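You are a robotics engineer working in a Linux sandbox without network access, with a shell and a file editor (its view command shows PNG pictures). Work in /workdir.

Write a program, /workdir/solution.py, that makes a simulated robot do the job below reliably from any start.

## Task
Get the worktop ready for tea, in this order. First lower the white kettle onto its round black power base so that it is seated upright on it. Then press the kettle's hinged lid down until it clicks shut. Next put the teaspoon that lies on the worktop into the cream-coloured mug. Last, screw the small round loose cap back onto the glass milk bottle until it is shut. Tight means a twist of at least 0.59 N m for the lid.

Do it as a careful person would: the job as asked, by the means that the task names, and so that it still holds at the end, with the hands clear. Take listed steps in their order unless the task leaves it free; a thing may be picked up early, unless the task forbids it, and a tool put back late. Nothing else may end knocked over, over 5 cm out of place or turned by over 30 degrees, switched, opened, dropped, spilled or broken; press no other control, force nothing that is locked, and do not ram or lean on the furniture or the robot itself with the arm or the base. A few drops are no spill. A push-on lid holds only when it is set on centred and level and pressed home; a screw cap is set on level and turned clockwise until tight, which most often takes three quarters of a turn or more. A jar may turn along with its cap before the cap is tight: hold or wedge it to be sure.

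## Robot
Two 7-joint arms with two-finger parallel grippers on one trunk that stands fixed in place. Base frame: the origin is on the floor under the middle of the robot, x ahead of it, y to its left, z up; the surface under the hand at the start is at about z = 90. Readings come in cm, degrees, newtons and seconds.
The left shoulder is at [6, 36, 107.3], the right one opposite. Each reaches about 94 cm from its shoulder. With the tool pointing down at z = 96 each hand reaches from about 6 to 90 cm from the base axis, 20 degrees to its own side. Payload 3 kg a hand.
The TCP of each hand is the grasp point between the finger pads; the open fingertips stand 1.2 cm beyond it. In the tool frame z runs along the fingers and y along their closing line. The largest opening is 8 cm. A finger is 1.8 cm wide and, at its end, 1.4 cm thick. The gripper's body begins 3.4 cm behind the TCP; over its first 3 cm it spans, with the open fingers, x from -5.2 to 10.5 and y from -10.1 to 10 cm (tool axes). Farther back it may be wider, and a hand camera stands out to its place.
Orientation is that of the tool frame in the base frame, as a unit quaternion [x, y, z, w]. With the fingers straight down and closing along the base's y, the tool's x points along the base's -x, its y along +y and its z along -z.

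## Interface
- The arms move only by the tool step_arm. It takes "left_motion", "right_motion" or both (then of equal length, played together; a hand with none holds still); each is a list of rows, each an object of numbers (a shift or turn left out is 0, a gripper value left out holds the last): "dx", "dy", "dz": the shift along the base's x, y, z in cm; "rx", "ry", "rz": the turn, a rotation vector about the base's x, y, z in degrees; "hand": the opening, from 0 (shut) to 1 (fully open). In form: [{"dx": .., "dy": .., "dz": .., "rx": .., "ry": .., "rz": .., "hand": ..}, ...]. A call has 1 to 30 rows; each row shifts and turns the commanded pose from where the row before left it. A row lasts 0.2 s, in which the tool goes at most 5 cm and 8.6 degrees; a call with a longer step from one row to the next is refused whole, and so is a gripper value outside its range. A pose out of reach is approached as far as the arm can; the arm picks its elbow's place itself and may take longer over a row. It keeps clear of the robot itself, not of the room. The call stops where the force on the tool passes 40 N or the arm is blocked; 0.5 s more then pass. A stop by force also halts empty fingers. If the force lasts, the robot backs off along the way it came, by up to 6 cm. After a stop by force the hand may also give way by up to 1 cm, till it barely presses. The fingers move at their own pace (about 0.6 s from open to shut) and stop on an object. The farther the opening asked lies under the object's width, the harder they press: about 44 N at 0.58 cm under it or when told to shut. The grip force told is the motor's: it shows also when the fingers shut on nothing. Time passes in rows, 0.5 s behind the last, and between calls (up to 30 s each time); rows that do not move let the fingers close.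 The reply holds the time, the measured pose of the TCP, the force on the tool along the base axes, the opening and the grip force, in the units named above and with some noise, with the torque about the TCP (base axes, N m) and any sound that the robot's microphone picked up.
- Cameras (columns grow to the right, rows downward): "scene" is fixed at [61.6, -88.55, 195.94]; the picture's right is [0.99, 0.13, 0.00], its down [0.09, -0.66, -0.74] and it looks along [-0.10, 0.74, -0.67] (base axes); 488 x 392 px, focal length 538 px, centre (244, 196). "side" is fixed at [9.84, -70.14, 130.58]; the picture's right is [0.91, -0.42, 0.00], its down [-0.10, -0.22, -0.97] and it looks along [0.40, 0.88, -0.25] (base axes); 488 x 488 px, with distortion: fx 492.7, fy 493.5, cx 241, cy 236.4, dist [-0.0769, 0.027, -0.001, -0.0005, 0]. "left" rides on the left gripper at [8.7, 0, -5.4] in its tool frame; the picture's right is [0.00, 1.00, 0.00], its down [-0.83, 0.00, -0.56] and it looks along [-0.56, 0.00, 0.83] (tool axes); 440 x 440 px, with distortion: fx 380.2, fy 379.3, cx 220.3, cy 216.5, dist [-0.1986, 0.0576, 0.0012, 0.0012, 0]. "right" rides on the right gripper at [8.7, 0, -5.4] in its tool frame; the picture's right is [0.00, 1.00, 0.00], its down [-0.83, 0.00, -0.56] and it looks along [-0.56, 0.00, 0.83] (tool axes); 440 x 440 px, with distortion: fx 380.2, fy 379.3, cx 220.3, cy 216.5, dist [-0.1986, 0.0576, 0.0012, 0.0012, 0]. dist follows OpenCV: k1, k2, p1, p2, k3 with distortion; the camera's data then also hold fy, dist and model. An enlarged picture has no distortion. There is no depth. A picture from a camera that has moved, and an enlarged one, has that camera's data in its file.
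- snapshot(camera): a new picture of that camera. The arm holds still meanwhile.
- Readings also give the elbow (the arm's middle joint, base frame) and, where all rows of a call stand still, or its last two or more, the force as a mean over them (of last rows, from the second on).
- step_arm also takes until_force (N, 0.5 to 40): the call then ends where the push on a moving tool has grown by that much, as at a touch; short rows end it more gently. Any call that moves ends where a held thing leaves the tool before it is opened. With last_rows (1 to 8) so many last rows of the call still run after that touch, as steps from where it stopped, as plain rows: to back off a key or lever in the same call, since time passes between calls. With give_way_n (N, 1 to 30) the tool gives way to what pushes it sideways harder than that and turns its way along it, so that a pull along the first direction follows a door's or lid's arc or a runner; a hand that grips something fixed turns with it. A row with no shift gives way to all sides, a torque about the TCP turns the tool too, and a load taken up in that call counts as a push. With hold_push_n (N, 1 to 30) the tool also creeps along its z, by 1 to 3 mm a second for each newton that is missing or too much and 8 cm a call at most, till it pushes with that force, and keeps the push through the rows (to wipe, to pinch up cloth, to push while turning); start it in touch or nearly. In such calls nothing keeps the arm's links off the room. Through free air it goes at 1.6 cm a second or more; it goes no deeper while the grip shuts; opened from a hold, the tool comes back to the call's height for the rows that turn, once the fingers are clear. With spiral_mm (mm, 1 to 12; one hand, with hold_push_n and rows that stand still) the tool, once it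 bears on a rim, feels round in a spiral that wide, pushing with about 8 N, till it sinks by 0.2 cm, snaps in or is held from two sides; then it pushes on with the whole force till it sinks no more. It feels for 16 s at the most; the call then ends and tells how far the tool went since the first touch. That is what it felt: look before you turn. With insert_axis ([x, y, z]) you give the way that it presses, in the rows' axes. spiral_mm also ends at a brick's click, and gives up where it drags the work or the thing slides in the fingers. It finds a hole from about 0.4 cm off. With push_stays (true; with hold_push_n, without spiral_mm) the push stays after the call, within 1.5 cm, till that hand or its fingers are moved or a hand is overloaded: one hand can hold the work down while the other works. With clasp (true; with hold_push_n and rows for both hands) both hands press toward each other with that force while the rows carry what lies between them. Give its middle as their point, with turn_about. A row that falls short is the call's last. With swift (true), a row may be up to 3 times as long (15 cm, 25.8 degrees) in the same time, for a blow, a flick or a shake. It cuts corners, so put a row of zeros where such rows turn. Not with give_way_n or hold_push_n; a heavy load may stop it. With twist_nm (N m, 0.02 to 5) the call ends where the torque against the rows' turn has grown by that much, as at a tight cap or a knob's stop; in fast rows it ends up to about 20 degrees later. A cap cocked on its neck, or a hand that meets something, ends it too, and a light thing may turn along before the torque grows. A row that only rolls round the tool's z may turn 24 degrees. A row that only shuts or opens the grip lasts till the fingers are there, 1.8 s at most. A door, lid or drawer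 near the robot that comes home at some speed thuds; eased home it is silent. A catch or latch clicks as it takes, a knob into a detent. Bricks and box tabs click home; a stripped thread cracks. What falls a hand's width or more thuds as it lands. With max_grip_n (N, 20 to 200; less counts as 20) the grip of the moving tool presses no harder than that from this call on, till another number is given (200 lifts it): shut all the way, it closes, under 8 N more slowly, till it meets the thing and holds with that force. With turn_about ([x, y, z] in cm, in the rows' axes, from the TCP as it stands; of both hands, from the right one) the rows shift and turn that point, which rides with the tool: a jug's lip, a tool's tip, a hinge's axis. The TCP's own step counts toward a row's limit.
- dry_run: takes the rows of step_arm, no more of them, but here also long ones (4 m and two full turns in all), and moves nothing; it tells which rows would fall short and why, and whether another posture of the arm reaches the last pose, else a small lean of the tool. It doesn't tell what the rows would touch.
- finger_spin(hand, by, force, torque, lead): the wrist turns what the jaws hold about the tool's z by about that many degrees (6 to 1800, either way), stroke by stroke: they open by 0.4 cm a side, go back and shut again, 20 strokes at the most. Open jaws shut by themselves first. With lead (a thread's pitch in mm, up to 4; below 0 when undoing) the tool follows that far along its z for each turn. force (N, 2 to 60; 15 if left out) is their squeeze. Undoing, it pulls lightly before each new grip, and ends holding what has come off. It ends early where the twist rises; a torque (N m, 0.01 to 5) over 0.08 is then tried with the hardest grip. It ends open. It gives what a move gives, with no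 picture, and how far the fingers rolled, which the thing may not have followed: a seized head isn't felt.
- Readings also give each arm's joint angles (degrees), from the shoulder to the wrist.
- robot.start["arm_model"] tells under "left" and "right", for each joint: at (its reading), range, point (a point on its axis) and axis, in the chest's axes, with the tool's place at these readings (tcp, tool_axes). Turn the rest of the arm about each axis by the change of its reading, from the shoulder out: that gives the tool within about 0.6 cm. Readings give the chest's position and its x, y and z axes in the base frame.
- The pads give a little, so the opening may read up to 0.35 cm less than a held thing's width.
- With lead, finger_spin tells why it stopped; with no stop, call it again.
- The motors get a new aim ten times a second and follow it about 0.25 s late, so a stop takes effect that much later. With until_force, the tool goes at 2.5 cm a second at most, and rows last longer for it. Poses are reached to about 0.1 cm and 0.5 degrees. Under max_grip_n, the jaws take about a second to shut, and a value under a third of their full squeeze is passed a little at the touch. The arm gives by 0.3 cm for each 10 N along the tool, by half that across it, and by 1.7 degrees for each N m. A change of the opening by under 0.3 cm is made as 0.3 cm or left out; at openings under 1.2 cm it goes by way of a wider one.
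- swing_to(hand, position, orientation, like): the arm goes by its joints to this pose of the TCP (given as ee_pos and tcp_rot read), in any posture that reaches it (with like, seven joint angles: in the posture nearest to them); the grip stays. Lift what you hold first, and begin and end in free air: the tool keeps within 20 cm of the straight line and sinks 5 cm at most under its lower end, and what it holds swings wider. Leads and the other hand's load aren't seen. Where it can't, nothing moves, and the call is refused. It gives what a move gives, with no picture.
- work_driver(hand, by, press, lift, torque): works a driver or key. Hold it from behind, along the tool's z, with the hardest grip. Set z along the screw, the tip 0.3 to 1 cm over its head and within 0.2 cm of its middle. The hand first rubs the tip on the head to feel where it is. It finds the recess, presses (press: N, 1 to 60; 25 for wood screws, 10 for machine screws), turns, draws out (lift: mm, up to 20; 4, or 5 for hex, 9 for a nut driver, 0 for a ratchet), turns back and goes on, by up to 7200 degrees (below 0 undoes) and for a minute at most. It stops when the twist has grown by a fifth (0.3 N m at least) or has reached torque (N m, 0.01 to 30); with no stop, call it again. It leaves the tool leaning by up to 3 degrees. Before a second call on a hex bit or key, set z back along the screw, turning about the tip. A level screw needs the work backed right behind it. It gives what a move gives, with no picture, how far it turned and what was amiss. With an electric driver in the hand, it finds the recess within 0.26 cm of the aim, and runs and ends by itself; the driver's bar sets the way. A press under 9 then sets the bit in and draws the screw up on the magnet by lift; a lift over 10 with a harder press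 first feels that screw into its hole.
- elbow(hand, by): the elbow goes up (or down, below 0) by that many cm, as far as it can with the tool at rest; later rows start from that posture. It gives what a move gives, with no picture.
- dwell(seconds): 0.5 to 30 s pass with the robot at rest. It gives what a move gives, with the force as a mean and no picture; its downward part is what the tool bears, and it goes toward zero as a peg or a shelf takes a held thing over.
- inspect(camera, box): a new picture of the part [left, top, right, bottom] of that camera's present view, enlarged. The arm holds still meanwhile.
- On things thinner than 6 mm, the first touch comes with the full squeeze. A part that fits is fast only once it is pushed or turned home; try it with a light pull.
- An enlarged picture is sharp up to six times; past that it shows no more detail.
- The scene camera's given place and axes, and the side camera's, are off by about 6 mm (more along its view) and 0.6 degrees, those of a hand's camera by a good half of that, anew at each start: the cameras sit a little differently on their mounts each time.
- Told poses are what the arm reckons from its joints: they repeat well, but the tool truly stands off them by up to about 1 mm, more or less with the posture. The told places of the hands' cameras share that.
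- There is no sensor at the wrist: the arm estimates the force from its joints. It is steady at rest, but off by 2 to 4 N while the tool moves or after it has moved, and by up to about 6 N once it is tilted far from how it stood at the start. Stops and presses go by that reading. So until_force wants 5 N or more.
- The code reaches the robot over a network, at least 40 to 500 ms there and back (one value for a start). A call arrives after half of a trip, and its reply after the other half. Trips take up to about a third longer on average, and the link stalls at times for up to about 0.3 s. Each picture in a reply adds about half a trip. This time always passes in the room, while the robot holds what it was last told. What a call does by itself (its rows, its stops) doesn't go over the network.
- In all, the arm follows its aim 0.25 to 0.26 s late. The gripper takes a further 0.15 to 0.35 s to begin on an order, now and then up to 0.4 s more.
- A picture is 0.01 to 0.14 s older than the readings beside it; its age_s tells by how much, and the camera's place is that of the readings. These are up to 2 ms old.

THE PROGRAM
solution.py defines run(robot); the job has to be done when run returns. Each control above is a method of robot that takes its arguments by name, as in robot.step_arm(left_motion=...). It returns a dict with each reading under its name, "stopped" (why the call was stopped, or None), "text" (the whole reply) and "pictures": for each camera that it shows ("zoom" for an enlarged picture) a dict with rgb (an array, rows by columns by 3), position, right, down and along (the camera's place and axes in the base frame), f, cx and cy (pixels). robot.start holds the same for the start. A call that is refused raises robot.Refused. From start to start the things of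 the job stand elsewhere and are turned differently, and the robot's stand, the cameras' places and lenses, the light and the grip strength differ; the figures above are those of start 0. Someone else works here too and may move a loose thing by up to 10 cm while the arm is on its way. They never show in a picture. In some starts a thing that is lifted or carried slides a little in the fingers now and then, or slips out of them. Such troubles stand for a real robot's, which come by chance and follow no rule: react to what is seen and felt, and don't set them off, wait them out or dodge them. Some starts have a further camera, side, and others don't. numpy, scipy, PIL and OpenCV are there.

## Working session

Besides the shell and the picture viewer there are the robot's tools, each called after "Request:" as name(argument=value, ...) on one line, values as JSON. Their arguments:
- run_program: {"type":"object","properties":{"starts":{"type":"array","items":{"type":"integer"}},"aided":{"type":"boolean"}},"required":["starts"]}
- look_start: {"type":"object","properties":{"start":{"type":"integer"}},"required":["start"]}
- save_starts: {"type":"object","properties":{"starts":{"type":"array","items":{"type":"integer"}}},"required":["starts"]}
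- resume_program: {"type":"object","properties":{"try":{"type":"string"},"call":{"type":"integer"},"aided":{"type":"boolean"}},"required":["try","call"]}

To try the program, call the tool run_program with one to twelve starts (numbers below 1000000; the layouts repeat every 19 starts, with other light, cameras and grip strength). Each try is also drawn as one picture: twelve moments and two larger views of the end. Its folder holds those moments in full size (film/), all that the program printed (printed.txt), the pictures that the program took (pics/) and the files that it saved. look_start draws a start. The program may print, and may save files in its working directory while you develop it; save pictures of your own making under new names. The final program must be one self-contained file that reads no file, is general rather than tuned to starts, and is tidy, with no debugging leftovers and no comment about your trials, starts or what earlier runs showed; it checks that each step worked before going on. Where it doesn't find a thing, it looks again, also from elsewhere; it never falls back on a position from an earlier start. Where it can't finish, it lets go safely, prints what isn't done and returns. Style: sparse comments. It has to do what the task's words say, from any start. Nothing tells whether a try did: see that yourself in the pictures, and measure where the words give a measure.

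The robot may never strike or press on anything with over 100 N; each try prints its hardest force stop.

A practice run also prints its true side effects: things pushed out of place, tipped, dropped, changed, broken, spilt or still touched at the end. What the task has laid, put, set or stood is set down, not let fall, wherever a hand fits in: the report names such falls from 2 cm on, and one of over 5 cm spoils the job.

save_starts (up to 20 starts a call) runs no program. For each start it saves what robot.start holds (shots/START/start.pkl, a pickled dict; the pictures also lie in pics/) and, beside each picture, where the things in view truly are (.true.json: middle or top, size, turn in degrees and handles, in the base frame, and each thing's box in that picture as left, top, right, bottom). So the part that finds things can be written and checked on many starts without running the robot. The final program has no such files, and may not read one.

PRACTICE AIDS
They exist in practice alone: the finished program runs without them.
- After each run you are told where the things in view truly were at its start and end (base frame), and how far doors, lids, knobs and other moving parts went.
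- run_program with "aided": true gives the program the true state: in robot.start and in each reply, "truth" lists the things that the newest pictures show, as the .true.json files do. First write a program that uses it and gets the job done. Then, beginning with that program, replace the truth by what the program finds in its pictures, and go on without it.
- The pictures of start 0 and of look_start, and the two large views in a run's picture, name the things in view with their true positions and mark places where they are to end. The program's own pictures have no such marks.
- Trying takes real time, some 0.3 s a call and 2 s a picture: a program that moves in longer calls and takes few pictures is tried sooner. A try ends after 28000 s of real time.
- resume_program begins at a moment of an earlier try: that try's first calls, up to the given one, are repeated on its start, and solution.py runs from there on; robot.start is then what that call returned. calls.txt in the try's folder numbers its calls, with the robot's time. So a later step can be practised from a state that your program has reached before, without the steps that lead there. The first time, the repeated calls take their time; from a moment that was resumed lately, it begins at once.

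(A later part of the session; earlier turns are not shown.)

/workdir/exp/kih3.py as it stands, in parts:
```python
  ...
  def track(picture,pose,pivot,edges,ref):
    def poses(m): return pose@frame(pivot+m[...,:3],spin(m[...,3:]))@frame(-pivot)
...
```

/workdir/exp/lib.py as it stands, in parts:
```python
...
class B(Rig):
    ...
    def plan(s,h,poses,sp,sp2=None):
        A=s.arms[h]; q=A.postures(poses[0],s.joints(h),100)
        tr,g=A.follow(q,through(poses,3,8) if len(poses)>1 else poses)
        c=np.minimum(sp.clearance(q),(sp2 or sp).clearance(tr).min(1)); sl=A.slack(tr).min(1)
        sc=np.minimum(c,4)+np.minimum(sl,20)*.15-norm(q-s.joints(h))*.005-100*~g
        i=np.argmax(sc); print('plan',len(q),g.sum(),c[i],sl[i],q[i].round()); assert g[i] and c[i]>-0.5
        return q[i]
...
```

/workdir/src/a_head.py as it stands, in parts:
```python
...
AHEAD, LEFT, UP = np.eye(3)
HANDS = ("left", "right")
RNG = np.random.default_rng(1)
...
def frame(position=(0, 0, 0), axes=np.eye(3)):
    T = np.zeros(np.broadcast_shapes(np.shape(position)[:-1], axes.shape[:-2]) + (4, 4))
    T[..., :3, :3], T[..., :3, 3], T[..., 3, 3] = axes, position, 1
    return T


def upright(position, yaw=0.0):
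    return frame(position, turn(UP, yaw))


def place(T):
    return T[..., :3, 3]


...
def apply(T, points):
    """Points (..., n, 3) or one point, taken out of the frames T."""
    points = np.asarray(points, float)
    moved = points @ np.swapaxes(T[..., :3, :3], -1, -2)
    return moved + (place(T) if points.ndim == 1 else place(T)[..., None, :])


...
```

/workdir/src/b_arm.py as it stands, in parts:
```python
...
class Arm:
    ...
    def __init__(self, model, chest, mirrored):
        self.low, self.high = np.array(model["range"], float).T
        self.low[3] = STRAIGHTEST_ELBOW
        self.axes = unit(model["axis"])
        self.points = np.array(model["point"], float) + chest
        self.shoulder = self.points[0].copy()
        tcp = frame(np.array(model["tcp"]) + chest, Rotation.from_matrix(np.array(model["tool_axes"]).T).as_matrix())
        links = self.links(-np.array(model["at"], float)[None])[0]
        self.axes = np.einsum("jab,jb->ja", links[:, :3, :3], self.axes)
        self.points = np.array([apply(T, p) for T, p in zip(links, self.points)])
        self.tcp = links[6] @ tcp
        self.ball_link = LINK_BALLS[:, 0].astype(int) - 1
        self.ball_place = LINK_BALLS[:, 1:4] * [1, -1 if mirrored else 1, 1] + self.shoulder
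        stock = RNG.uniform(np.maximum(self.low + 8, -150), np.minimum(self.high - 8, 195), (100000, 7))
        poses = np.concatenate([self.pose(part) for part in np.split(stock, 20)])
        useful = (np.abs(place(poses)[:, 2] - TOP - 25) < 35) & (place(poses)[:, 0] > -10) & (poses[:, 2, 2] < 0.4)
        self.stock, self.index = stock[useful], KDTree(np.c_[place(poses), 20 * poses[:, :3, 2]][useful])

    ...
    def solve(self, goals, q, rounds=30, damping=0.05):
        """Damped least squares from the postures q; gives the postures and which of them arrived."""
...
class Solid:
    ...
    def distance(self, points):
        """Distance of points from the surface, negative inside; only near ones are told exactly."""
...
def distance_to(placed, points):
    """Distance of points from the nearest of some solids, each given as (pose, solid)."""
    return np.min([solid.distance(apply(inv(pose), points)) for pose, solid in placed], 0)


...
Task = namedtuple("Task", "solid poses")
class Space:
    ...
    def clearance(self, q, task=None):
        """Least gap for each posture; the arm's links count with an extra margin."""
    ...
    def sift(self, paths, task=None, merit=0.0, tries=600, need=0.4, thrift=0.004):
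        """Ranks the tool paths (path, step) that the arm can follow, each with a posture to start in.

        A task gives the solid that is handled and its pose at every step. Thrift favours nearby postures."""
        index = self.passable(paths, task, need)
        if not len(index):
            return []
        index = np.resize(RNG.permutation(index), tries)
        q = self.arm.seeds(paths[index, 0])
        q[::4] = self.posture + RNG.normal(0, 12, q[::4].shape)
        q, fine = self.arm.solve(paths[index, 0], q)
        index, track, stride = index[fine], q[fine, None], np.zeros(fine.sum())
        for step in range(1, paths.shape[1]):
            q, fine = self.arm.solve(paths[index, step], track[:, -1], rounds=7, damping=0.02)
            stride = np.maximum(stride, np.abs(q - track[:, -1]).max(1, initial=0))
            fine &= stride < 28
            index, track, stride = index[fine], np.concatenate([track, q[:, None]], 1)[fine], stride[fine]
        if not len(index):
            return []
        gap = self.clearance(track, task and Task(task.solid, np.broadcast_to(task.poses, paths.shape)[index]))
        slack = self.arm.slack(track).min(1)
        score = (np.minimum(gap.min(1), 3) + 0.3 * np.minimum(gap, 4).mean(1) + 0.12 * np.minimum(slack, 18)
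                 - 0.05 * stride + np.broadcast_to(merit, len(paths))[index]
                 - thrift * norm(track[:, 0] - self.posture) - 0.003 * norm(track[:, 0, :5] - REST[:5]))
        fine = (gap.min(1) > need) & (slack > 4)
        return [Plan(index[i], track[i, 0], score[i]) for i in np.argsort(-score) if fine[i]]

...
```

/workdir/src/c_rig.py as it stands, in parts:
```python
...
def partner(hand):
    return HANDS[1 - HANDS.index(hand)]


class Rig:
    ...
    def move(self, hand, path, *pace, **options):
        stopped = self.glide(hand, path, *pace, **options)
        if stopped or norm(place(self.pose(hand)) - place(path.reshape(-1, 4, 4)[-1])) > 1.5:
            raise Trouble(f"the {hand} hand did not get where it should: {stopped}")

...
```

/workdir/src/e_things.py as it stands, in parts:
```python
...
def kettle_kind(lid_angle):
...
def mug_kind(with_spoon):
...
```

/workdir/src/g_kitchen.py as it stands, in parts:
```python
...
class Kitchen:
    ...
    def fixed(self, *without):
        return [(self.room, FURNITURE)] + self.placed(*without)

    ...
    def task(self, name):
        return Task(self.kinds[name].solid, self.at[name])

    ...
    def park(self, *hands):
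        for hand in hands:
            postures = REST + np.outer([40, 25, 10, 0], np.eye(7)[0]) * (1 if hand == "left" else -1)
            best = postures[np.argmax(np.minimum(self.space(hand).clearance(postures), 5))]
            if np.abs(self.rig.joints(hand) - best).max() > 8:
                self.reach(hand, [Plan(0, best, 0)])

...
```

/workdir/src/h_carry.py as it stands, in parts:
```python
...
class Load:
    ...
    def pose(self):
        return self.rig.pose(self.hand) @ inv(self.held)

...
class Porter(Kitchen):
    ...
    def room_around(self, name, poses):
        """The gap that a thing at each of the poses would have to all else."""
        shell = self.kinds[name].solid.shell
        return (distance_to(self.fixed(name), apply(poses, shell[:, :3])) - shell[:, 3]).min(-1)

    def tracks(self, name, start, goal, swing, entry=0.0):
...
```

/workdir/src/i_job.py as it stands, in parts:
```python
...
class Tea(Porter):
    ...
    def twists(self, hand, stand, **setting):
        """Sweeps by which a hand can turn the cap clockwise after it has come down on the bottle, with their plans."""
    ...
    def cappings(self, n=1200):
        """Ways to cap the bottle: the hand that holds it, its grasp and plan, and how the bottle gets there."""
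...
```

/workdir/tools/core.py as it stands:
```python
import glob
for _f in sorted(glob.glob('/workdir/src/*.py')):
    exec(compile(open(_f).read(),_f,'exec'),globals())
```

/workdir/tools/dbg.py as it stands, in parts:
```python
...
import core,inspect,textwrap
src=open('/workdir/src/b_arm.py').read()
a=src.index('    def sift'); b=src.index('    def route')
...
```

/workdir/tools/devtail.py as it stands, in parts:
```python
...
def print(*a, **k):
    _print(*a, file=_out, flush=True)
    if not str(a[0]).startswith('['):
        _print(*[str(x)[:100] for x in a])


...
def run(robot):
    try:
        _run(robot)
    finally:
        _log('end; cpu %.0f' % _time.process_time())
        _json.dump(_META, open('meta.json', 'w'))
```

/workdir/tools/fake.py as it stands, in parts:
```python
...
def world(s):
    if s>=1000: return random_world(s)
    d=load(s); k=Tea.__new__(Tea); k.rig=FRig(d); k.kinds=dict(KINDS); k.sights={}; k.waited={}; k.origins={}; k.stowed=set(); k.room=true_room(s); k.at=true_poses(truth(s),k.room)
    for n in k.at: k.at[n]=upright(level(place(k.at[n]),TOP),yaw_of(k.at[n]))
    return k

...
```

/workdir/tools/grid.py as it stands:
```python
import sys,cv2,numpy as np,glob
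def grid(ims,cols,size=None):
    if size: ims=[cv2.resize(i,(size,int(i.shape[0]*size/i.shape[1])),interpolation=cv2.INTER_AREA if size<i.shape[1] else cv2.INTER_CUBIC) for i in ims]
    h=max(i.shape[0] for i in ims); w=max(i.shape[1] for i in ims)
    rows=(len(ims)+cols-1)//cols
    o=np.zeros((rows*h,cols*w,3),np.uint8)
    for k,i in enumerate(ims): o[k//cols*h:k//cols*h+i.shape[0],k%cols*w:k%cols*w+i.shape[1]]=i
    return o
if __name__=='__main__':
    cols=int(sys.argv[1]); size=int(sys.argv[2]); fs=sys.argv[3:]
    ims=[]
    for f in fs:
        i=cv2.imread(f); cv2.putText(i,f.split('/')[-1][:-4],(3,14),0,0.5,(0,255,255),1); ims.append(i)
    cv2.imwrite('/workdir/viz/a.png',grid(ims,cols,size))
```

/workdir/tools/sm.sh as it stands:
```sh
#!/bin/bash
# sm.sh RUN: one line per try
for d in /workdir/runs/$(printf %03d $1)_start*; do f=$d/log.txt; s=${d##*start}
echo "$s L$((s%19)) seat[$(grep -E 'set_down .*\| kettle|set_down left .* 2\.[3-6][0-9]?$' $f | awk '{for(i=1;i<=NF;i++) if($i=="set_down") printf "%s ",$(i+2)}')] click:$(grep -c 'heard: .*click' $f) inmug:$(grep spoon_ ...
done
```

```bash
cd /workdir; tools/sm.sh 55 | cut -c1-250; cat runs/055_start2031/printed.txt | tail; tail -3 runs/055_start2031/calls.txt | cut -c1-200; sed -n '/cap_bottle/,$p' runs/055_start2031/log.txt | cut -c1-200 | tail -50; ls runs/055_start2031; free -m; dmesg 2>/dev/null | tail -5
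```

```text
2020 L6 seat[-0.15 ] click:1 inmug:0.71  screwed:0.91  n41  XXX:0 cpu 99 
2021 L7 seat[-0.13 ] click:1 inmug:0.36 0.42  screwed:0.86  n24  XXX:0 cpu 147 | there is no free way for the left arm | the spoon's bowl still shows, so it is not in the mug | the bottle slid in the fingers | the bottle slid in the fingers 
2022 L8 seat[0.06 ] click:1 inmug:0.74  screwed:0.76  n25  XXX:0 cpu 152 | the right arm left its way: None 
2023 L9 seat[-0.13 ] click:1 inmug:0.70  screwed:0.86  n19  XXX:0 cpu 98 
2024 L10 seat[-0.17 ] click:1 inmug:0.44  screwed:0.77  n25  XXX:0 cpu 137 | the bottle slid in the fingers 
2025 L11 seat[-0.13 ] click:1 inmug:0.56  screwed:0.89  n19  XXX:0 cpu 155 | the kettle is no longer where it was 
2026 L12 seat[-0.18 ] click:1 inmug:0.40  screwed:0.80  n25  XXX:0 cpu 190 | the spoon does not sit well in the fingers | the bottle slid in the fingers | the bottle slid in the fingers 
2027 L13 seat[-0.14 -0.11 ] click:1 inmug:1.17  screwed:0.78  n17  XXX:0 cpu 94 
2028 L14 seat[-0.17 ] click:1 inmug:0.74  screwed:0.85  n40  XXX:0 cpu 174 | the bottle slid in the fingers | there is no way to turn the cap 
2029 L15 seat[-0.15 ] click:1 inmug:0.58  screwed:0.80  n17  XXX:0 cpu 106 
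2030 L16 seat[-0.14 ] click:1 inmug:0.56  screwed:0.78  n17  XXX:0 cpu 94 
2031 L17 seat[-0.08 ] click:1 inmug:0.58  screwed: n XXX:0  | there is no way to turn the cap 
cap_bottle: there is no way to turn the cap
260 423.4 s snapshot
261 425.5 s swing_to
262 427.9 s swing_to
[262.6 #169 p43] ===== cap_bottle
[269.3 #172 p43] reach left n 267 score 8.8 [  9. -14.  -5.  96.  -5. 120.  -0.] off 3.7
[272.0 #175 p44] reach left n 278 score 7.3 [ -8.   1.   1.  83.   4.  94. -15.] off 9.6
[275.6 #178 p45] reach left n 202 score 6.5 [  9. -27.  -4.  95.  11. 124. -21.] off 1.4
[279.7 #182 p46] reach right n 227 score 6.5 [-11. -24.  38. 104.  22.  87.  39.] off 1.1
[282.6 #185 p47] reach right n 392 score 8.5 [ -9. -20.  10.  99.  22. 118.  34.] off 0.4
[283.6 #187 p48] find basin 0.55 at [ 77.72 -36.66  90.    -0.4 ]
[283.6 #187 p48] find scale 0.90 at [70.66 14.86 90.   -0.4 ]
[283.6 #187 p48] find timer 0.89 at [64.06 47.79 90.   -0.4 ]
[283.6 #187 p48] find mug 0.60 at [45.97  5.06 90.   77.22]
[283.6 #187 p48] find bottle 0.34 at [70.19 -4.75 90.   -0.4 ]
[283.6 #187 p48] find cap 0.53 at [ 50.1  -16.87  90.    -0.4 ]
[292.3 #189 p48] surveyed; room [104.8   56.12  90.  ] -0.16176040728860874 None
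[294.1 #190 p48] reach right n 648 score 7.7 [-10.  -6.  14. 123.  28.  83.  16.] off 2.0
[295.1 #192 p49] find cap 0.59 at [ 50.21 -17.    90.    -0.4 ]
[296.7 #193 p49] reach right n 388 score 6.3 [ -5. -14.  13. 120.  43.  68.  12.] off 3.7
[297.7 #195 p50] find bottle 0.53 at [70.12 -4.55 90.   -0.4 ]
[300.1 #196 p50] carry bottle right from [70.12 -4.55 90.  ] yaw [-0. -0.] to [39.86 -6.83 90.  ] entry [0. 0.] lifts [1 1 1 1 1 1 1 1 1 1 1 1] open 7.0
[331.1 #199 p50] reach right n 298 score 3.1 [  38.    4.   -4.  125. -113.   36.  -49.] off 10.3
[332.3 #201 p51] confirm bottle 0.48 at [70.05 -4.65 90.   -0.4 ]
[336.2 #204 p52] confirm bottle 0.58 at [69.9  -4.67 90.   -0.4 ]
[340.7 #206 p52] grip right 4.32 50.1 [ 69.95  -4.68 106.01]
[355.0 #214 p52] set_down right -0.04 [0.3, -0.1, -6.9] [-0.17, -0.34, 0.22] 4.32
[360.5 #217 p52] legs [1.3 w4.32 ] [1.4 w4.32 ] [1.3 w4.32 ] [1.2 w4.32 ] [1.3 w4.32 ] [1.3 w4.32 ] [1.3 w4.32 ]
[372.2 #224 p52] reach left n 1 score 2.5 [ 72.  12.  13. 140. -93.  87. -28.] off 1.6
[373.3 #226 p53] confirm bottle 0.54 at [40.08 -6.68 90.   -0.31]
[377.2 #229 p54] confirm bottle 0.41 at [40.05 -6.72 90.   -0.31]
[381.2 #231 p54] grip left 7.12 50.1 [39.51 -6.76 96.82]
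[385.3 #233 p54] TROUBLE there is no way to turn the cap
cap_bottle: there is no way to turn the cap
[385.3 #233 p54] ===== cap_bottle
[391.1 #236 p54] reach left n 273 score 8.5 [ 12. -15.   3. 101. -21. 116. -29.] off 1.0
[394.1 #239 p55] reach left n 284 score 6.9 [  1.  11.  38.  83. -62. 101. -46.] off 1.7
[397.5 #242 p56] reach left n 196 score 6.8 [  4.   2.  58.  67. -39. 124. -69.] off 10.6
[400.2 #245 p57] reach right n 135 score 7.3 [-19. -13.  25.  97.  26. 100.   2.] off 2.5
[402.9 #248 p58] reach right n 313 score 8.8 [-24. -21.  10. 105.  22. 120.   7.] off 0.4
[403.9 #250 p59] find basin 0.57 at [ 77.81 -36.33  90.    -0.4 ]
[403.9 #250 p59] find scale 0.92 at [70.68 14.71 90.   -0.4 ]
[403.9 #250 p59] find timer 0.94 at [64.06 47.64 90.   -0.4 ]
[403.9 #250 p59] find mug 0.58 at [46.04  5.   90.   76.95]
[403.9 #250 p59] find bottle 0.46 at [40.08 -6.67 90.   -0.31]
[403.9 #250 p59] find cap 0.53 at [ 50.21 -17.    90.    -0.4 ]
[413.1 #252 p59] surveyed; room [104.85  56.27  90.  ] -0.16176040728860874 None
[417.7 #254 p59] reach right n 617 score 7.7 [ -0.  16.  16.  94.   8. 104.   5.] off 0.2
[418.8 #256 p60] find cap 0.74 at [ 50.16 -16.99  90.    -0.4 ]
[422.3 #258 p60] reach right n 442 score 6.1 [ 30.  -6.  13.  76.   5. 129.  25.] off 1.6
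[423.4 #260 p61] find bottle 0.46 at [39.98 -6.71 90.   -0.31]
calls.txt
film
film.png
log.txt
pics
printed.txt
solution.py
               total        used        free      shared  buff/cache   available
Mem:            3984         327        3674          13         214        3657
Swap:              0           0           0
```

```bash
cd /workdir && sed -n '/cap_bottle/,$p' runs/055_start2028/log.txt | grep -v "find " | cut -c1-200 | grep -B12 -A22 "no way to turn" | head -60
```

```text
[511.5 #279 p59] reach right n 280 score 6.4 [-8.  0. 22. 90. 27. 89. 22.] off 1.6
[515.8 #282 p60] carry bottle left from [69.6  -1.03 90.  ] yaw [-0. -0.] to [43.57 26.28 90.  ] entry [0. 0.] lifts [1 4 4 4 1 1 1 1 1 1 1 1] open 7.0
[549.4 #284 p60] reach left n 189 score 0.9 [ 45.  23.   6.  98. -77.  72. -64.] off 1.3
[550.5 #286 p61] confirm bottle 0.52 at [69.65 -1.   90.   -0.39]
[554.7 #289 p62] confirm bottle 0.58 at [69.66 -1.   90.   -0.39]
[559.1 #291 p62] grip left 4.32 46.0 [ 69.62  -1.03 105.97]
[582.9 #304 p62] set_down left 0.00 [-1.3, 2.0, -5.1] [-0.3, 0.0, -0.01] 4.32
[588.0 #307 p62] legs [1.3 w4.32 ] [2.7 w4.32 ] [3.8 w4.32 ] [3.7 w4.32 ] [3.5 w4.32 ] [1.3 w4.32 ] [1.2 w4.32 ] [1.3 w4.32 ] [1.3 w4.32 ] [1.3 w4.32 ] [1.3 w4.32 ] [1.3 w4.32 ]
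[602.7 #314 p62] reach right n 1 score 1.8 [ 99.  34. -21. 109. -93.  71. -37.] off 1.7
[603.8 #316 p63] confirm bottle 0.50 at [43.36 26.41 90.   -0.39]
[607.9 #319 p64] confirm bottle 0.54 at [43.35 26.38 90.   -0.39]
[612.1 #321 p64] grip right 7.06 45.9 [42.78 26.34 97.42]
[616.5 #323 p64] TROUBLE there is no way to turn the cap
cap_bottle: there is no way to turn the cap
[616.5 #323 p64] ===== cap_bottle
[627.6 #328 p64] reach left n 268 score 8.3 [ 31. -22. -18. 102. -29. 112. -36.] off 0.3
[631.4 #331 p65] reach left n 275 score 6.5 [ 26.  -1. -17.  90. -27.  84. -26.] off 3.1
[634.5 #334 p66] reach left n 241 score 7.1 [ 41.  -4. -12.  84. -10. 115. -34.] off 3.3
[637.3 #337 p67] reach left n 281 score 7.9 [ 36.  13.   5.  73. -34.  96. -50.] off 0.4
[640.7 #340 p68] reach right n 376 score 8.3 [-32. -27.  32. 106.  27. 111.  18.] off 3.0
[651.3 #344 p69] surveyed; room [109.37  61.34  90.  ] -0.07161972439135278 None
[654.4 #346 p69] reach right n 627 score 7.4 [-13.  -2.  29. 114.  18.  80.  14.] off 0.4
[661.4 #351 p70] reach left n 398 score 6.4 [ 43. -31. -12. 111. -17. 114. -15.] off 1.3
[679.4 #359 p71] reach right n 1 score 5.3 [ -71.  -28.  145.  121. -109.   54.  -27.] off 6.1
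[680.5 #361 p72] confirm bottle 0.49 at [43.26 26.29 90.   -0.39]
[684.7 #364 p73] confirm bottle 0.56 at [43.26 26.31 90.   -0.39]
[689.0 #366 p73] grip right 7.06 45.6 [42.7  26.12 96.06]
[694.3 #368 p73] reach left n 82 score 4.2 [ 26.  29.  23.  89. -12.  64.  81.] off 1.2
[695.4 #370 p74] confirm cap 0.59 at [ 54.97 -12.06  90.    -0.45]
[702.2 #372 p74] set_down left -0.10 [0.8, 0.0, 1.1] [0.09, -0.02, 0.07] 6.51
[704.7 #374 p74] grip left 4.25 45.8 [ 54.99 -12.04  91.38]
[705.8 #376 p75] streaks 0.030 tilt None
[715.1 #379 p75] reach left n 39 score 4.4 [-35. -43.  39. 137.  26.  80.  91.] off 1.2
[716.2 #381 p76] cap_is_held [ 0.53  0.41  0.33  0.3   0.18  0.12  0.05 -0.05 -0.01] at [ 43.36  26.35 113.34  69.98]
[716.2 #381 p76] confirm bottle 0.49 at [43.47 26.34 90.   -0.39]
[721.4 #383 p76] set_down left 0.35 [0.7, -0.9, -0.4] [0.09, -0.06, 0.2] 4.25
```

```bash
cd /workdir && ls -l --time-style=full-iso runs/055_start2031 runs/055_start2030 | cut -c24-; ls -l --time-style=full-iso runs/055_start2031/pics | tail -3 | cut -c24-; cat tools/vz.py | head -20; cat tools/plan.py | head -70; ls -l --time-style=full-iso runs/055_start2031/pics | head -3 | cut -c24-
```

```text
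t    5985 1970-01-01 00:00:00.000000000 +0000 calls.txt
t    4096 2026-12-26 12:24:20.356980279 +0000 film
t 1221798 1970-01-01 00:00:00.000000000 +0000 film.png
t   10262 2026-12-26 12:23:41.618092848 +0000 log.txt
t  128656 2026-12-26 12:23:41.628978863 +0000 meta.json
t    4096 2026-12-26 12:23:38.229196390 +0000 pics
t      10 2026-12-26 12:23:41.618092848 +0000 printed.txt
t  111453 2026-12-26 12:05:07.751347720 +0000 solution.py



t    5136 1970-01-01 00:00:00.000000000 +0000 calls.txt
t    4096 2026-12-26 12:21:04.264973112 +0000 film
t 1323349 1970-01-01 00:00:00.000000000 +0000 film.png
t    9296 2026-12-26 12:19:58.532970709 +0000 log.txt
t    4096 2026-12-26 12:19:58.304200619 +0000 pics
t      44 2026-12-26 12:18:48.027505658 +0000 printed.txt
t  111453 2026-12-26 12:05:52.323346963 +0000 solution.py
t 294636 1970-01-01 00:00:00.000000000 +0000 292_right.png
t    274 1970-01-01 00:00:00.000000000 +0000 296_right.json
t 302904 1970-01-01 00:00:00.000000000 +0000 296_right.png
import sys; sys.path.insert(0,'/workdir/tools')
from core import *
from grid import grid
import pickle,json,glob,time
np.set_printoptions(precision=2,suppress=True,linewidth=200)
def load(s): return pickle.load(open(f'/workdir/shots/{s}/start.pkl','rb'))
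def truth(s):
    th={}
    for f in glob.glob(f'/workdir/shots/{s}/pics/*.true.json'):
        for t in json.load(open(f))['things']: th[t['name']]=t
    return th
def raw(path):
    p=json.load(open(path[:-4]+'.json')); p['rgb']=cv2.imread(path)[:,:,::-1].copy(); return p
def bright(rgb,g=.65): return (255*(rgb[:,:,::-1]/255.)**g).astype(np.uint8).copy()
def overlay(rgb,pix,k=2,col=(0,255,0),im=None):
    if im is None: im=cv2.resize(bright(rgb),None,fx=k,fy=k,interpolation=cv2.INTER_CUBIC)
    for u in pix.reshape(-1,2): cv2.circle(im,tuple(((u+.5)*k*16-8).astype(int).tolist()),8,col,-1,cv2.LINE_AA,4)
    return im
def save(ims,cols,size=None,name='a'): cv2.imwrite(f'/workdir/viz/{name}.png',grid(ims,cols,size))
TIMER={0:(69,48),1:(69,53),2:(64,58),3:(69,53),4:(64,48),6:(69,48),7:(74,48),8:(69,53),9:(69,53),10:(69,48),11:(74,48),12:(74,53),13:(74,48),14:(69,53),16:(64,48),17:(64,48),18:(69,53)}
"""offline planning feasibility"""
import sys; sys.path.insert(0,'/workdir/tools')
from fake import *
import multiprocessing as mp
def one(s):
    out=[]; P=lambda *a: out.append(' '.join(map(str,a)))
    k=world(s); t=time.time(); k.park(*HANDS); P(s,where(k),'|')
    def carry(hand,name,p):
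        P('SHIFT',name,hand,len(p),'%.1f'%p[0].score,lifts(p)); g=p[0].grasp.poses; k.at[name]=p[0].track[-1]@upright((0,0,0),bearing(g[:3,1]*np.sign(g[1,1]))-90)
    k.carry=carry; k.locate=lambda n: None
    def lifts(p): return 'lift %s'%(place(p[0].track[1:-2])[:,2]-90).round().astype(int)
    try:
        h='left'; p=k.seatings(h,lambda _:k.at['kettle']); P('seat',len(p))
        if not p:
            p=k.turnings(h); P('turn',len(p),p[0].grasp.opening,'%.1f'%p[0].score,lifts(p)); k.reach(h,p); k.at['kettle']=p[0].track[-1]; p=k.seatings(h,lambda _:k.at['kettle']); P('seat',len(p))
        k.reach(h,p); P('%.1f'%p[0].score,lifts(p),'%.0fs |'%(time.time()-t)); k.at['kettle']=p[0].track[-1]; k.park(h)
        p=k.seatings(h,lambda _:k.at['kettle']); P('reseat',len(p))
        P('lid',len(k.lid_pushes(h)[1]),len(k.lid_presses(h)[1]),'|'); k.kinds['kettle']=kettle_kind(0)
    except (Trouble,IndexError) as e: P('KETTLE FAIL',e)
    t=time.time()
    try:
        r=k.plan_spoon()
        if not r:
            k.free_spoon(); r=k.plan_spoon()
        hand,grasp,picks=r; k.rig.w[hand]=3; pick=k.reach(hand,picks); held=grasp.poses[pick.index]; del k.at['spoon']; k.rig.w[hand]=.7; k.rig.way=0
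        k.bring(hand,'spoon',held,k.spoon_drops(hand,held)[1]); P('spoon',hand,'%.1f'%pick.score,'way %d/%d'%(k.rig.way,k.rig.last),'%.0fs |'%(time.time()-t))
    except (Trouble,ValueError) as e: P('SPOON FAIL',e)
    k.at.pop('spoon',0); k.park(*HANDS); k.kinds['mug']=mug_kind(True); t=time.time()
    try:
        home=k.at['bottle']; cs=list(itertools.islice(k.cappings(),8))
        if not cs: k.free_cap(); cs=list(itertools.islice(k.cappings(),8))
        holder,grasp,plan,move,_=max(cs,key=lambda c:c.score); P('cap',holder,np.round([c.score for c in cs]),move and (move[0],len(move[1]),lifts(move[1])))
        if move: k.at['bottle']=move[1][0].track[-1]
        k.rig.w[holder]=8; k.reach(holder,[plan]); k.rig.q[holder]=k.rig.arms[holder].solve((k.at['bottle']@grasp.poses)[None],plan.posture[None])[0][0]; h=partner(holder)
        plans=k.twists(h,k.at['bottle'])[1]; g,plans=k.cap_picks(h,k.at['bottle'],posture=plans[0].posture); k.rig.w[h]=6.5
        pick=k.reach(h,plans); del k.at['cap']; k.rig.w[h]=4.2; sw,plans=k.twists(h,k.at['bottle']); k.rig.way=0; pl=k.bring(h,'cap',g.poses[pick.index],plans)
        P('sweep',sw[pl.index],'way %d/%d'%(k.rig.way,k.rig.last),'%.0fs'%(time.time()-t))
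    except (Trouble,IndexError,ValueError) as e: P('CAP FAIL',e)
    return ' '.join(out)
if __name__=='__main__':
    with mp.Pool(2) as pool:
        for r in pool.imap_unordered(one,list(map(int,sys.argv[1:]))): print(r,flush=True)

t    271 1970-01-01 00:00:00.000000000 +0000 000_left.json
t 251211 1970-01-01 00:00:00.000000000 +0000 000_left.png
```

```bash
cd /workdir && python3 - <<'EOF'
import re
p='src/b_arm.py'; s=open(p).read()
s=s.replace('''    return np.min([solid.distance(apply(inv(pose), points)) for pose, solid in placed], 0)
''','''    def nearest(part):
        return np.min([solid.distance(apply(inv(pose), part)) for pose, solid in placed], 0)

    return in_parts(nearest, 20000, points.reshape(-1, 3)).reshape(points.shape[:-1])
''')
s=s.replace('''        gap = self.clearance(track, task and Task(task.solid, np.broadcast_to(task.poses, paths.shape)[index]))
''','''        poses = np.broadcast_to(task.poses if task else np.eye(4), paths.shape)[index]
        gap = in_parts(lambda q, at: self.clearance(q, task and Task(task.solid, at)), 50, track, poses)
''')
s=s.replace('''        poses = np.concatenate([self.pose(part) for part in np.split(stock, 20)])
''','''        poses = in_parts(self.pose, 5000, stock)
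''')
open(p,'w').write(s)
p='src/a_head.py'; s=open(p).read()
s+='''

def in_parts(function, size, *batches):
    """Applies a function to about so many rows of the batches at a time, to save memory."""
    count = len(batches[0]) // size + 1
    return np.concatenate([function(*rows) for rows in zip(*(np.array_split(batch, count) for batch in batches))])
'''
open(p,'w').write(s)
p='src/h_carry.py'; s=open(p).read()
s=s.replace('''        shell = self.kinds[name].solid.shell
        return (distance_to(self.fixed(name), apply(poses, shell[:, :3])) - shell[:, 3]).min(-1)
''','''        shell, others = self.kinds[name].solid.shell, self.fixed(name)
        return in_parts(lambda part: (distance_to(others, apply(part, shell[:, :3])) - shell[:, 3]).min(-1),
                        500, poses.reshape(-1, 4, 4)).reshape(poses.shape[:-2])
''')
open(p,'w').write(s)
EOF
grep -n "distance_to(" src/*.py | cut -c1-170; OMP_NUM_THREADS=1 python3 exp/mem.py
```

```text
src/b_arm.py:139:def distance_to(placed, points):
src/b_arm.py:167:        least = (distance_to(self.obstacles, centres) - radii).min(-1)
src/b_arm.py:172:        return np.minimum(least, 1.5 * (distance_to([self.worktop], centres) - radii).min(-1))
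src/b_arm.py:183:            least = np.minimum(least, distance_to(self.pits, centres[:, -1]).reshape(least.shape))
src/f_find.py:22:    return distance_to(placed, points + steps * unit(eye - points)).min(0) > -depth
src/f_find.py:140:    free = (spots[:, 0] > -DEPTH) & (distance_to([(room, FURNITURE), *others], place(poses) + 0.8 * UP) > 0)
src/g_kitchen.py:89:        merit = (0.4 * np.minimum(distance_to(space.obstacles[:len(self.at) + 2], sight).min(0), 8)
src/h_carry.py:88:        return in_parts(lambda part: (distance_to(others, apply(part, shell[:, :3])) - shell[:, 3]).min(-1),
src/h_carry.py:105:            gaps = distance_to(self.placed(name), points + tried * UP) - foot[:, 3]
import 81
world cur 7 peak 35 rss 120 1s
seat cur 14 peak 114 rss 204 9s
turn cur 14 peak 121 rss 214 26s
lid cur 14 peak 53 rss 214 26s
spoon cur 14 peak 35 rss 214 35s
cappings cur 26 peak 51 rss 214 62s
[18.2 18.  17.5 14.2 15.3 14.4 10.7 11.1]
```

```bash
cd /workdir && cat src/d_picture.py; sed -n 1,165p src/f_find.py
```

```text
# ---------------------------------------------------------------- pictures

# Edges of a finger pad, as pairs of ends in the tool frame, with y counted from the pad's face.
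PAD_EDGES = np.array([
    ((0.90, -0.045, 1.00), (0.90, 0.945, 1.02)), ((0.89, 1.003, 0.90), (0.89, 1.007, -0.51)),
    ((0.82, 0.909, -0.51), (-0.85, 0.901, -0.51)), ((-0.86, 0.888, -0.52), (-0.85, 0.092, -0.50)),
    ((-0.87, 0.060, -0.50), (-0.87, 0.048, 0.12)), ((-0.49, -0.111, 0.48), (0.01, -0.293, 0.54))])
FINGER_HULL = np.array([(x, y, z) for x in (-1.1, 1.1)
                        for y, z in ((-0.4, 1.2), (1.7, 1.2), (-0.4, -0.6), (1.3, -3), (3.2, -3))])


def sample(image, pixels):
    """Bilinear values of an image at pixels (..., 2)."""
    flat = pixels.reshape(-1, 2).astype(np.float32)
    padded = np.resize(flat, (len(flat) // 512 + 1, 512, 2))
    values = cv2.remap(image, padded, None, cv2.INTER_LINEAR, borderMode=cv2.BORDER_REPLICATE)
    return values.reshape((-1,) + image.shape[2:])[:len(flat)].reshape(pixels.shape[:-1] + image.shape[2:])


def blur(image, sigma):
    return cv2.GaussianBlur(image, (0, 0), sigma)


def tensor(tones, sigma):
    """Squared gradients (xx, xy, yy) of an image without its soft shading, summed over the colours."""
    smooth = blur(tones[..., :3], sigma) - blur(tones[..., :3], 3 * sigma)
    gx, gy = (cv2.Scharr(smooth, cv2.CV_32F, *order, scale=sigma / 32) for order in ((1, 0), (0, 1)))
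    return np.stack([(gx * gx).sum(-1), (gx * gy).sum(-1), (gy * gy).sum(-1)], -1)


def lattice(*steps, count=2):
    """Offsets on a regular grid; a step of zero leaves that axis out."""
    return np.array(list(itertools.product(*(np.arange(-count, count + 1) * s if s else [0.0] for s in steps))))


class Picture:
    """A picture with its camera's pose; its tones are log brightness, redness, blueness and roughness."""

    def __init__(self, data, pose):
        self.pose, self.eye = pose, place(pose)
        self.focal = np.array([data["f"], data.get("fy", data["f"])])
        self.centre = np.array([data["cx"], data["cy"]])
        self.lens = data.get("dist", [0.0] * 5)
        red, green, blue = np.log(np.moveaxis(data["rgb"], -1, 0).astype(np.float32) + 12)
        tones = np.stack([(red + 2 * green + blue) / 4, red - green, blue - (red + green) / 2], -1)
        energy = tensor(tones, 1.0)[..., ::2].sum(-1)
        self.tones = np.dstack([tones, blur(energy / (energy + 0.016 ** 2), 1.0)])
        self.usable = np.pad(np.ones(np.array(red.shape) - 6, np.float32), 3)
        self.tensors = {}

    def pixels(self, points):
        local = (points - self.eye) @ self.pose[:3, :3]
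        depth = np.maximum(local[..., 2], 0.01)
        x, y = local[..., 0] / depth, local[..., 1] / depth
        k1, k2, p1, p2, k3 = self.lens
        r2 = np.minimum(x * x + y * y, 1.5)
        gain = 1 + r2 * (k1 + r2 * (k2 + r2 * k3))
        bent = np.stack([x * gain + 2 * p1 * x * y + p2 * (r2 + 2 * x * x),
                         y * gain + 2 * p2 * x * y + p1 * (r2 + 2 * y * y)], -1)
        return np.clip(bent * self.focal + self.centre, -999, 1999)

    def scale(self, point):
        """Pixels to a centimetre at a point."""
        return self.focal[0] / norm(point - self.eye)

    def blank(self, corners):
        cv2.fillConvexPoly(self.usable, cv2.convexHull(self.pixels(corners).astype(np.int32)), 0)

    def colours(self, points):
        """Tones at points, and which of the points are in view."""
        pixels = self.pixels(points)
        return sample(self.tones, pixels), sample(self.usable, pixels)

    def edges(self, points, tangents, width):
        """Squared gradient across and along curves at their points, and which points are in view."""
        sigma = min((0.9, 1.4, 2.2, 3.5, 5.5), key=lambda s: abs(s - width))
        if sigma not in self.tensors:
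            self.tensors[sigma] = tensor(self.tones, sigma)
        pixels = self.pixels(points)
        u, v = np.moveaxis(unit(self.pixels(points + 0.05 * tangents) - pixels), -1, 0)
        xx, xy, yy = np.moveaxis(sample(self.tensors[sigma], pixels), -1, 0)
        along = np.maximum(xx * u * u + 2 * xy * u * v + yy * v * v, 0)
        return np.maximum(xx + yy - along, 0), along, sample(self.usable, pixels)

    def strength(self, poses, points, tangents, width):
        """How strong the edges are under curves set at each of the poses; made to be climbed."""
        across, _, seen = self.edges(apply(poses, points), tangents @ np.swapaxes(poses[..., :3, :3], -1, -2), width)
        return (np.log1p(across / 0.012 ** 2) * seen).sum(-1), seen.sum(-1)


def camera_pose(data):
    axes = np.array([data["right"], data["down"], data["along"]]).T
    return frame(data["position"], Rotation.from_matrix(axes).as_matrix())


def true_mount(data, mount, opening):
    """Where a hand's camera really sits on the tool, from the finger pads in its picture."""
    ends = PAD_EDGES + [0, opening / 2, 0]
    ends = np.concatenate([ends, ends * [1, -1, 1]])
    lines = [polyline(pair, 0.12)[1:-1] for pair in ends]
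    points = np.vstack(lines)
    tangents = np.vstack([np.tile(unit(b - a), (len(line), 1)) for (a, b), line in zip(ends, lines)])
    for step, count in ((0.13, 6), (0.06, 2), (0.03, 2), (0.012, 2)):
        offsets = lattice(step, step, 1.7 * step, 5 * step * (count == 2), count=count)
        trials = mount @ upright(offsets[:, :3], offsets[:, 3])
        total, seen = Picture(data, mount).strength(mount @ inv(trials), points, tangents, 25 * step + 0.6)
        mount = trials[np.argmax(total / (seen + 10))]
    return mount


class Chart:
    """Level sections through the room as the pictures show them, on a grid around a pose."""

    def __init__(self, pictures, pose, extents, density):
        self.pictures, self.pose, self.density = pictures, pose, density
        self.x, self.y = np.meshgrid(*(np.arange(-extent, extent, 1 / density) for extent in extents))
        self.sections = {}

    def section(self, height):
        """Edge directions (cosine and sine of twice the normal's angle) summed over the pictures, and their count."""
        if height not in self.sections:
            points, total = apply(self.pose, xyz(self.x, self.y, height)), 0
            for picture in self.pictures:
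                tones, seen = picture.colours(points)
                xx, xy, yy = np.moveaxis(tensor(tones, 1.0), -1, 0)
                energy = xx + yy + 0.015 ** 2
                total = total + np.array([xx - yy, 2 * xy, energy]) / energy * cv2.erode(seen, np.ones((5, 5)))
            self.sections[height] = total
        return self.sections[height]


# ---------------------------------------------------------------- finding things

STAY = 0.04


def agreements(picture, poses, points, tangents, width):
    """How well the picture's edges run along curves set at the poses, point by point, and which points are in view."""
    across, along, seen = picture.edges(apply(poses, points), tangents @ np.swapaxes(poses[..., :3, :3], -1, -2), width)
    return ((across - 3 * along) / (across + 3 * along + 0.012 ** 2)).clip(-0.3), seen


def alignment(picture, poses, points, tangents, width):
    agreement, seen = agreements(picture, poses, points, tangents, width)
    return (agreement * seen).sum(-1), seen.sum(-1)


def in_sight(points, eye, placed, depth=0.5):
    """Which points are not hidden from the eye by the solids."""
    steps = np.minimum(np.r_[1:10:1.0, 10:45:1.8][:, None, None], norm(eye - points)[:, None])
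    return distance_to(placed, points + steps * unit(eye - points)).min(0) > -depth


def traced(picture, outline, pose, placed):
    points, tangents = outline.trace(apply(inv(pose), picture.eye))
    shown = in_sight(apply(pose, points), picture.eye, placed) if placed else slice(None)
    return points[shown], tangents[shown]


def settle(pictures, outline, pose, placed, reach, arm=0.0):
    """Slides an outline over its level until it fits; with a lever arm it may turn as well."""
    first = pose
    for step in reach / 2.0 ** np.arange(1, 6):
        offsets = lattice(step, step, arm and np.degrees(step / arm))
        trials, score = pose @ upright(level(offsets), offsets[:, 2]), np.full(len(offsets), 1e-3)
        for picture in pictures:
            total, seen = picture.strength(trials, *traced(picture, outline, pose, placed),
                                           step * picture.scale(place(pose)))
            score += total / (seen + 5) * seen.mean()
        strayed = np.hypot(norm(place(trials) - place(first)), arm * np.radians(norm(turn_between(first, trials))))
        pose = trials[np.argmax(np.log(score) - STAY * (strayed / reach) ** 2)]
    return pose


def find_room(pictures):
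    """The room's frame, from the worktop's front edge, the dark strip at its back and the left wall's foot."""
    angles, backs = np.meshgrid(np.arange(-70, 70.1, 1.0), np.arange(80, 150, 0.7))
    poses = upright(TOP * UP, angles.ravel()) @ frame(xyz(backs.ravel(), 0, 0))
    y = np.arange(-50, 50, 3.0)
    score = 0
    for picture in pictures:
        score += 0.6 * alignment(picture, poses, xyz(-DEPTH - 0.3, y, 0), np.tile(LEFT, (len(y), 1)), 2.2)[0]
        (top, a), (strip, _), (wall, b) = (picture.colours(apply(poses, xyz(x, y, z)))
                                           for x, z in ((-2.5, 0), (-0.3, 0.4), (0, 2.8)))
        score += 3 * (np.clip((np.minimum(top, wall) - strip)[..., 0] / 0.5 - 0.6, 0, 1) * a * b).sum(-1)
    poses = poses[np.argmax(score)] @ frame(xyz(0, np.arange(45, 110, 0.4), 0))
    corner = stroke([(-DEPTH, 0, 0), (0, 0, 0), (0, 0, 40)], 2.0)
    score = sum(alignment(picture, poses, corner[:, :3], corner[:, 3:6], 1.4)[0] for picture in pictures)
    return poses[np.argmax(score)]


def worktop_tone(picture, room):
    tones, seen = picture.colours(apply(room, lattice(3, 5, 0, count=11) + [-37, -56, 0]))
    tones = tones[seen > 0.9] if (seen > 0.9).sum() > 5 else picture.tones[::9, ::9].reshape(-1, 4)
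    return np.median(tones[tones[:, 0] >= np.percentile(tones[:, 0], 30)], 0) * [1, 1, 1, 0]


def marked(pictures, marks, poses, room):
    """How well the pictures show all the marks at each of the poses, up to 1."""
    grounds, result = [worktop_tone(picture, room) for picture in pictures], 1.0
    for points, weights, (bad, good) in marks:
        total, count = 0, 0
        for picture, ground in zip(pictures, grounds):
            tones, seen = picture.colours(apply(poses, points))
            shown = np.clip(((tones - ground) @ weights - bad) / (good - bad), 0, 1)
            total, count = total + (shown * seen).sum(-1), count + seen.sum(-1)
        result = result * np.minimum(1, 0.15 + (total + 0.5) / (count + 1))
    return result


def response(chart, key, yaw):
    """How well the chart's edges follow a key curve that is turned by yaw, for each of its places."""
    half = int(norm(key[:, :2]).max() * chart.density) + 3
    cells = np.round(key[:, :3] @ turn(UP, yaw).T * chart.density).astype(int) + half
    kernel = np.zeros((2 * half + 1, 2 * half + 1, 3), np.float32)
    np.add.at(kernel, (cells[:, 1], cells[:, 0]), level(-heading(2 * (bearing(key[:, 3:6]) + yaw)), 1) / len(cells))
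    cosine, sine, views = (cv2.filter2D(image, -1, blur(kernel[..., k], 0.8), borderType=cv2.BORDER_CONSTANT)
                           for k, image in enumerate(chart.section(float(key[:, 2].mean().round(1)))))
    return (cosine + sine) / (views + 0.6)


def candidates(chart, kind):
    """Poses at which all the kind's keys fit the chart better than nearby, and how well."""
    best, best_yaw = np.full(chart.x.shape, -1.0), np.zeros(chart.x.shape)
    for yaw in np.arange(0, 360, 4 if len(kind.keys) > 1 else 360):
        score = np.min([response(chart, key, yaw) for key in kind.keys], 0)
        best_yaw[score > best] = yaw
        best = np.maximum(best, score)
    cells = np.nonzero((best == ndimage.maximum_filter(best, 7)) & (best > 0.03))
    return chart.pose @ upright(xyz(chart.x[cells], chart.y[cells], 0), best_yaw[cells]), best[cells]


def likeness(pictures, kind, pose, others):
    """How well the edges in the pictures follow the kind's outline at the pose, up to 1."""
    total, count = 0, 0
    for picture in pictures:
        edges = traced(picture, kind.outline, pose, others + [(pose, kind.solid)])
        agreement, seen = alignment(picture, pose, *edges, 0.08 * picture.scale(apply(pose, kind.keys[0][0, :3])))
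        total, count = total + agreement, count + seen
    return total / (count + 12)


def best_turn(pictures, kind, pose, room):
    poses = pose @ upright((0, 0, 0), np.arange(0, 360, 8.0))
    pictures = [picture for picture in pictures if picture.colours(apply(pose, kind.keys[0][:, :3]))[1].any()]
    score = 60.0 * len(pictures) * marked(pictures, kind.marks, poses, room) + np.zeros(len(poses))
    for picture, (k, trial) in itertools.product(pictures, enumerate(poses)):
        edges = traced(picture, kind.outline, trial, [(trial, kind.solid)])
        total, seen = alignment(picture, trial, *edges, 0.3 * picture.scale(place(pose)))
        score[k] += total - 0.25 * seen
    return poses[np.argmax(score)]


def fit(pictures, kind, pose, others):
    """The better of a wide and a narrow search, as strong edges nearby may draw the wide one off."""
    placed = others + [(pose, kind.solid)]
    return max((settle(pictures, kind.outline, pose, placed, reach, 7.0 * kind.turns) for reach in (0.8, 0.35)),
               key=lambda settled: likeness(pictures, kind, settled, others))


def find(chart, kind, room, others, known):
    """The likeliest pose of a kind of thing on the worktop and how sure it is; a known pose is favoured."""
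    def rated(guess, favour=1.0):
        pose = fit(pictures, kind, guess, others)
        return pose, favour * likeness(pictures, kind, pose, others) * marked(pictures, kind.marks, pose, room)

    pictures, (poses, scores) = chart.pictures, candidates(chart, kind)
    spots = place(inv(room) @ poses)
    free = (spots[:, 0] > -DEPTH) & (distance_to([(room, FURNITURE), *others], place(poses) + 0.8 * UP) > 0)
    poses, scores, found = poses[free], scores[free], [(None, 0.0) if known is None else rated(known, 1.2)]
    if not len(poses):
        return found[0]
    free_turn = kind.turns and len(kind.keys) == 1
    trials = poses[:, None] @ upright((0, 0, 0), np.arange(0, 360, 15 if free_turn else 360))
    scores = scores * marked(pictures, kind.marks, trials, room).max(1)
    for k in np.argsort(-scores)[:4]:
        if scores[k] > 0.5 * scores.max():
            found.append(rated(best_turn(pictures, kind, poses[k], room) if free_turn else poses[k]))
    return max(found, key=lambda pair: pair[1])


def cord_over(picture, base, room):
    """Points at which the white cord shows against the kettle's dark base."""
    grid = lattice(0.2, 0.2, 0, count=45).reshape(91, 91, 3)
    points = apply(base, grid + 2.5 * UP)
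    tones, seen = picture.colours(points)
    glare = 2 * tones[..., 0] - ndimage.grey_opening(tones[..., 0], 9) - worktop_tone(picture, room)[0]
    return points[(glare * seen > 1.15) & (norm(grid) < 8.2)][::4]


class Imprint:
    """The edges that a gripped thing shows to the hand's camera, by which it is followed if it slips."""
    PLAY = np.array([0.5, 0.2, 0.08, 1.5, 3, 5])
```

```bash
cd /workdir && sed -i "s/_log('end; cpu %.0f' % _time.process_time())/_log('end; cpu %.0f' % _time.process_time(), 'rss', __import__('resource').getrusage(0).ru_maxrss >> 10)/" tools/devtail.py && cat > exp/tw.py <<'EOF'
import sys; sys.path.insert(0,'/workdir/tools')
from fake import *
for L,b,holder,q,tcp in ((17,(40.05,-6.72),'left',[72,12,13,140,-93,87,-28],(39.51,-6.76,96.82)),(14,(43.35,26.38),'right',[99,34,-21,109,-93,71,-37],(42.78,26.34,97.42))):
    k=world(L); k.park(*HANDS); k.at['kettle']=upright(place(k.at['base'])+1.7*UP,-100); del k.at['spoon']; k.kinds['mug']=mug_kind(True); k.kinds['kettle']=kettle_kind(0)
    home=k.at['bottle']
    cs=list(itertools.islice(k.cappings(),8))
    for c in cs:
        st=c.move[1][0].track[-1] if c.move else home
        beside=k.rig.arms[c.holder].solve((st@c.grasp.poses)[None],c.plan.posture[None])[0][0]
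        tw=[k.twists(partner(c.holder),st,beside=beside+RNG.normal(0,s,7))[1] for s in (0,0,0,2,2,2)]
        print(L,c.holder,place(st).round(),'%.1f'%c.score,'plan %.1f'%c.plan.score,c.plan.posture.round(),[len(t) for t in tw],[round(t[0].score,1) for t in tw if t],flush=True)
    k.at['bottle']=upright((*b,90)); arm=k.rig.arms[holder]; q=np.array(q,float)
    T=frame(tcp,arm.pose(q)[:3,:3]); q2=arm.solve(T[None],q[None])[0][0]; print('actual',q2.round())
    print([len(k.twists(partner(holder),k.at['bottle'],beside=q2)[1]) for _ in range(6)])
EOF
OMP_NUM_THREADS=1 python3 exp/tw.py
```

```text
17 right [48. 26. 90.] 10.7 plan 1.7 [  94.   31.  -22.  113. -104.   62.  -33.] [51, 58, 60, 54, 59, 52] [np.float64(4.1), np.float64(4.3), np.float64(4.3), np.float64(7.2), np.float64(5.4), np.float64(7.4)]
17 right [41. 35. 90.] 0.2 plan 1.1 [  93.   27.  -21.  117. -142.   53.  -14.] [28, 35, 28, 26, 0, 47] [np.float64(3.9), np.float64(3.8), np.float64(3.8), np.float64(4.1), np.float64(6.7)]
17 left [ 48. -37.  90.] 8.2 plan 1.0 [  72.   38.    2.  100. -124.   65.  -35.] [66, 67, 65, 80, 73, 0] [np.float64(4.3), np.float64(4.1), np.float64(4.2), np.float64(6.7), np.float64(3.5)]
17 right [53. 31. 90.] 8.7 plan 1.0 [ 96.  46. -31.  91. -85.  54. -46.] [52, 75, 37, 53, 62, 54] [np.float64(4.2), np.float64(4.4), np.float64(4.4), np.float64(4.3), np.float64(7.0), np.float64(4.9)]
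17 right [44. 23. 90.] 9.8 plan 0.9 [  97.   26.  -21.  121. -104.   64.  -31.] [37, 36, 39, 42, 0, 44] [np.float64(4.5), np.float64(4.7), np.float64(4.7), np.float64(4.4), np.float64(7.2)]
17 left [44. 21. 90.] 8.5 plan 0.9 [ 47.  -9.  21. 165. -83.  82. -24.] [55, 52, 42, 0, 37, 51] [np.float64(2.9), np.float64(2.7), np.float64(3.0), np.float64(3.6), np.float64(5.7)]
17 right [38. 28. 90.] 4.3 plan 0.8 [  47.   24.   32.  132. -138.   78.  -28.] [17, 11, 18, 20, 0, 11] [np.float64(4.6), np.float64(4.6), np.float64(4.6), np.float64(6.5), np.float64(6.5)]
17 right [ 38. -26.  90.] 11.0 plan 0.7 [-36.   7.  -1. 150.  59. 101.  19.] [101, 86, 105, 75, 91, 89] [np.float64(4.5), np.float64(4.7), np.float64(4.6), np.float64(5.2), np.float64(4.7), np.float64(3.6)]
actual [  65.   14.    6.  137. -105.   80.  -27.]
[77, 63, 65, 77, 53, 44]
14 left [43. 18. 90.] 10.5 plan 2.4 [ -6.   7. -13. 148.  72.  97.  24.] [110, 98, 116, 68, 0, 244] [np.float64(2.6), np.float64(2.6), np.float64(2.6), np.float64(4.3), np.float64(2.6)]
14 right [44. 23. 90.] 12.3 plan 2.1 [  52.   26.   28.  124. -118.   84.  -34.] [51, 58, 69, 68, 53, 65] [np.float64(4.6), np.float64(4.5), np.float64(4.6), np.float64(7.2), np.float64(6.2), np.float64(7.2)]
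14 right [48. 25. 90.] 10.8 plan 2.0 [  50.   31.   27.  115. -116.   80.  -39.] [73, 90, 69, 81, 100, 91] [np.float64(4.3), np.float64(4.2), np.float64(4.3), np.float64(4.6), np.float64(6.9), np.float64(5.7)]
14 left [ 47. -26.  90.] 7.5 plan 1.5 [  41.   22.   27.  125. -138.   60.  -31.] [64, 77, 67, 62, 58, 68] [np.float64(3.6), np.float64(3.6), np.float64(3.5), np.float64(6.6), np.float64(5.5), np.float64(6.6)]
14 left [47. 19. 90.] 9.7 plan 1.5 [ 11.   4. -31. 153.  81.  92.  23.] [98, 84, 92, 96, 83, 94] [np.float64(3.5), np.float64(3.5), np.float64(3.5), np.float64(5.5), np.float64(4.0), np.float64(3.6)]
14 left [44. 19. 90.] 9.9 plan 1.4 [ -3.   9. -17. 143.  68.  96.  25.] [79, 90, 92, 91, 101, 93] [np.float64(3.4), np.float64(3.4), np.float64(3.4), np.float64(4.6), np.float64(3.8), np.float64(3.4)]
14 right [52. 25. 90.] 11.9 plan 1.4 [ 82.  61. -10.  61. -72.  94. -59.] [73, 61, 88, 57, 75, 77] [np.float64(4.5), np.float64(4.6), np.float64(4.7), np.float64(5.1), np.float64(7.3), np.float64(6.2)]
14 left [50. 19. 90.] 10.0 plan 1.3 [ -2.   9. -16. 147.  85.  92.  24.] [85, 101, 100, 0, 0, 102] [np.float64(3.6), np.float64(3.7), np.float64(3.7), np.float64(6.0)]
actual [ 92.  39. -24. 101. -96.  64. -38.]
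[23, 13, 14, 20, 21, 7]
```

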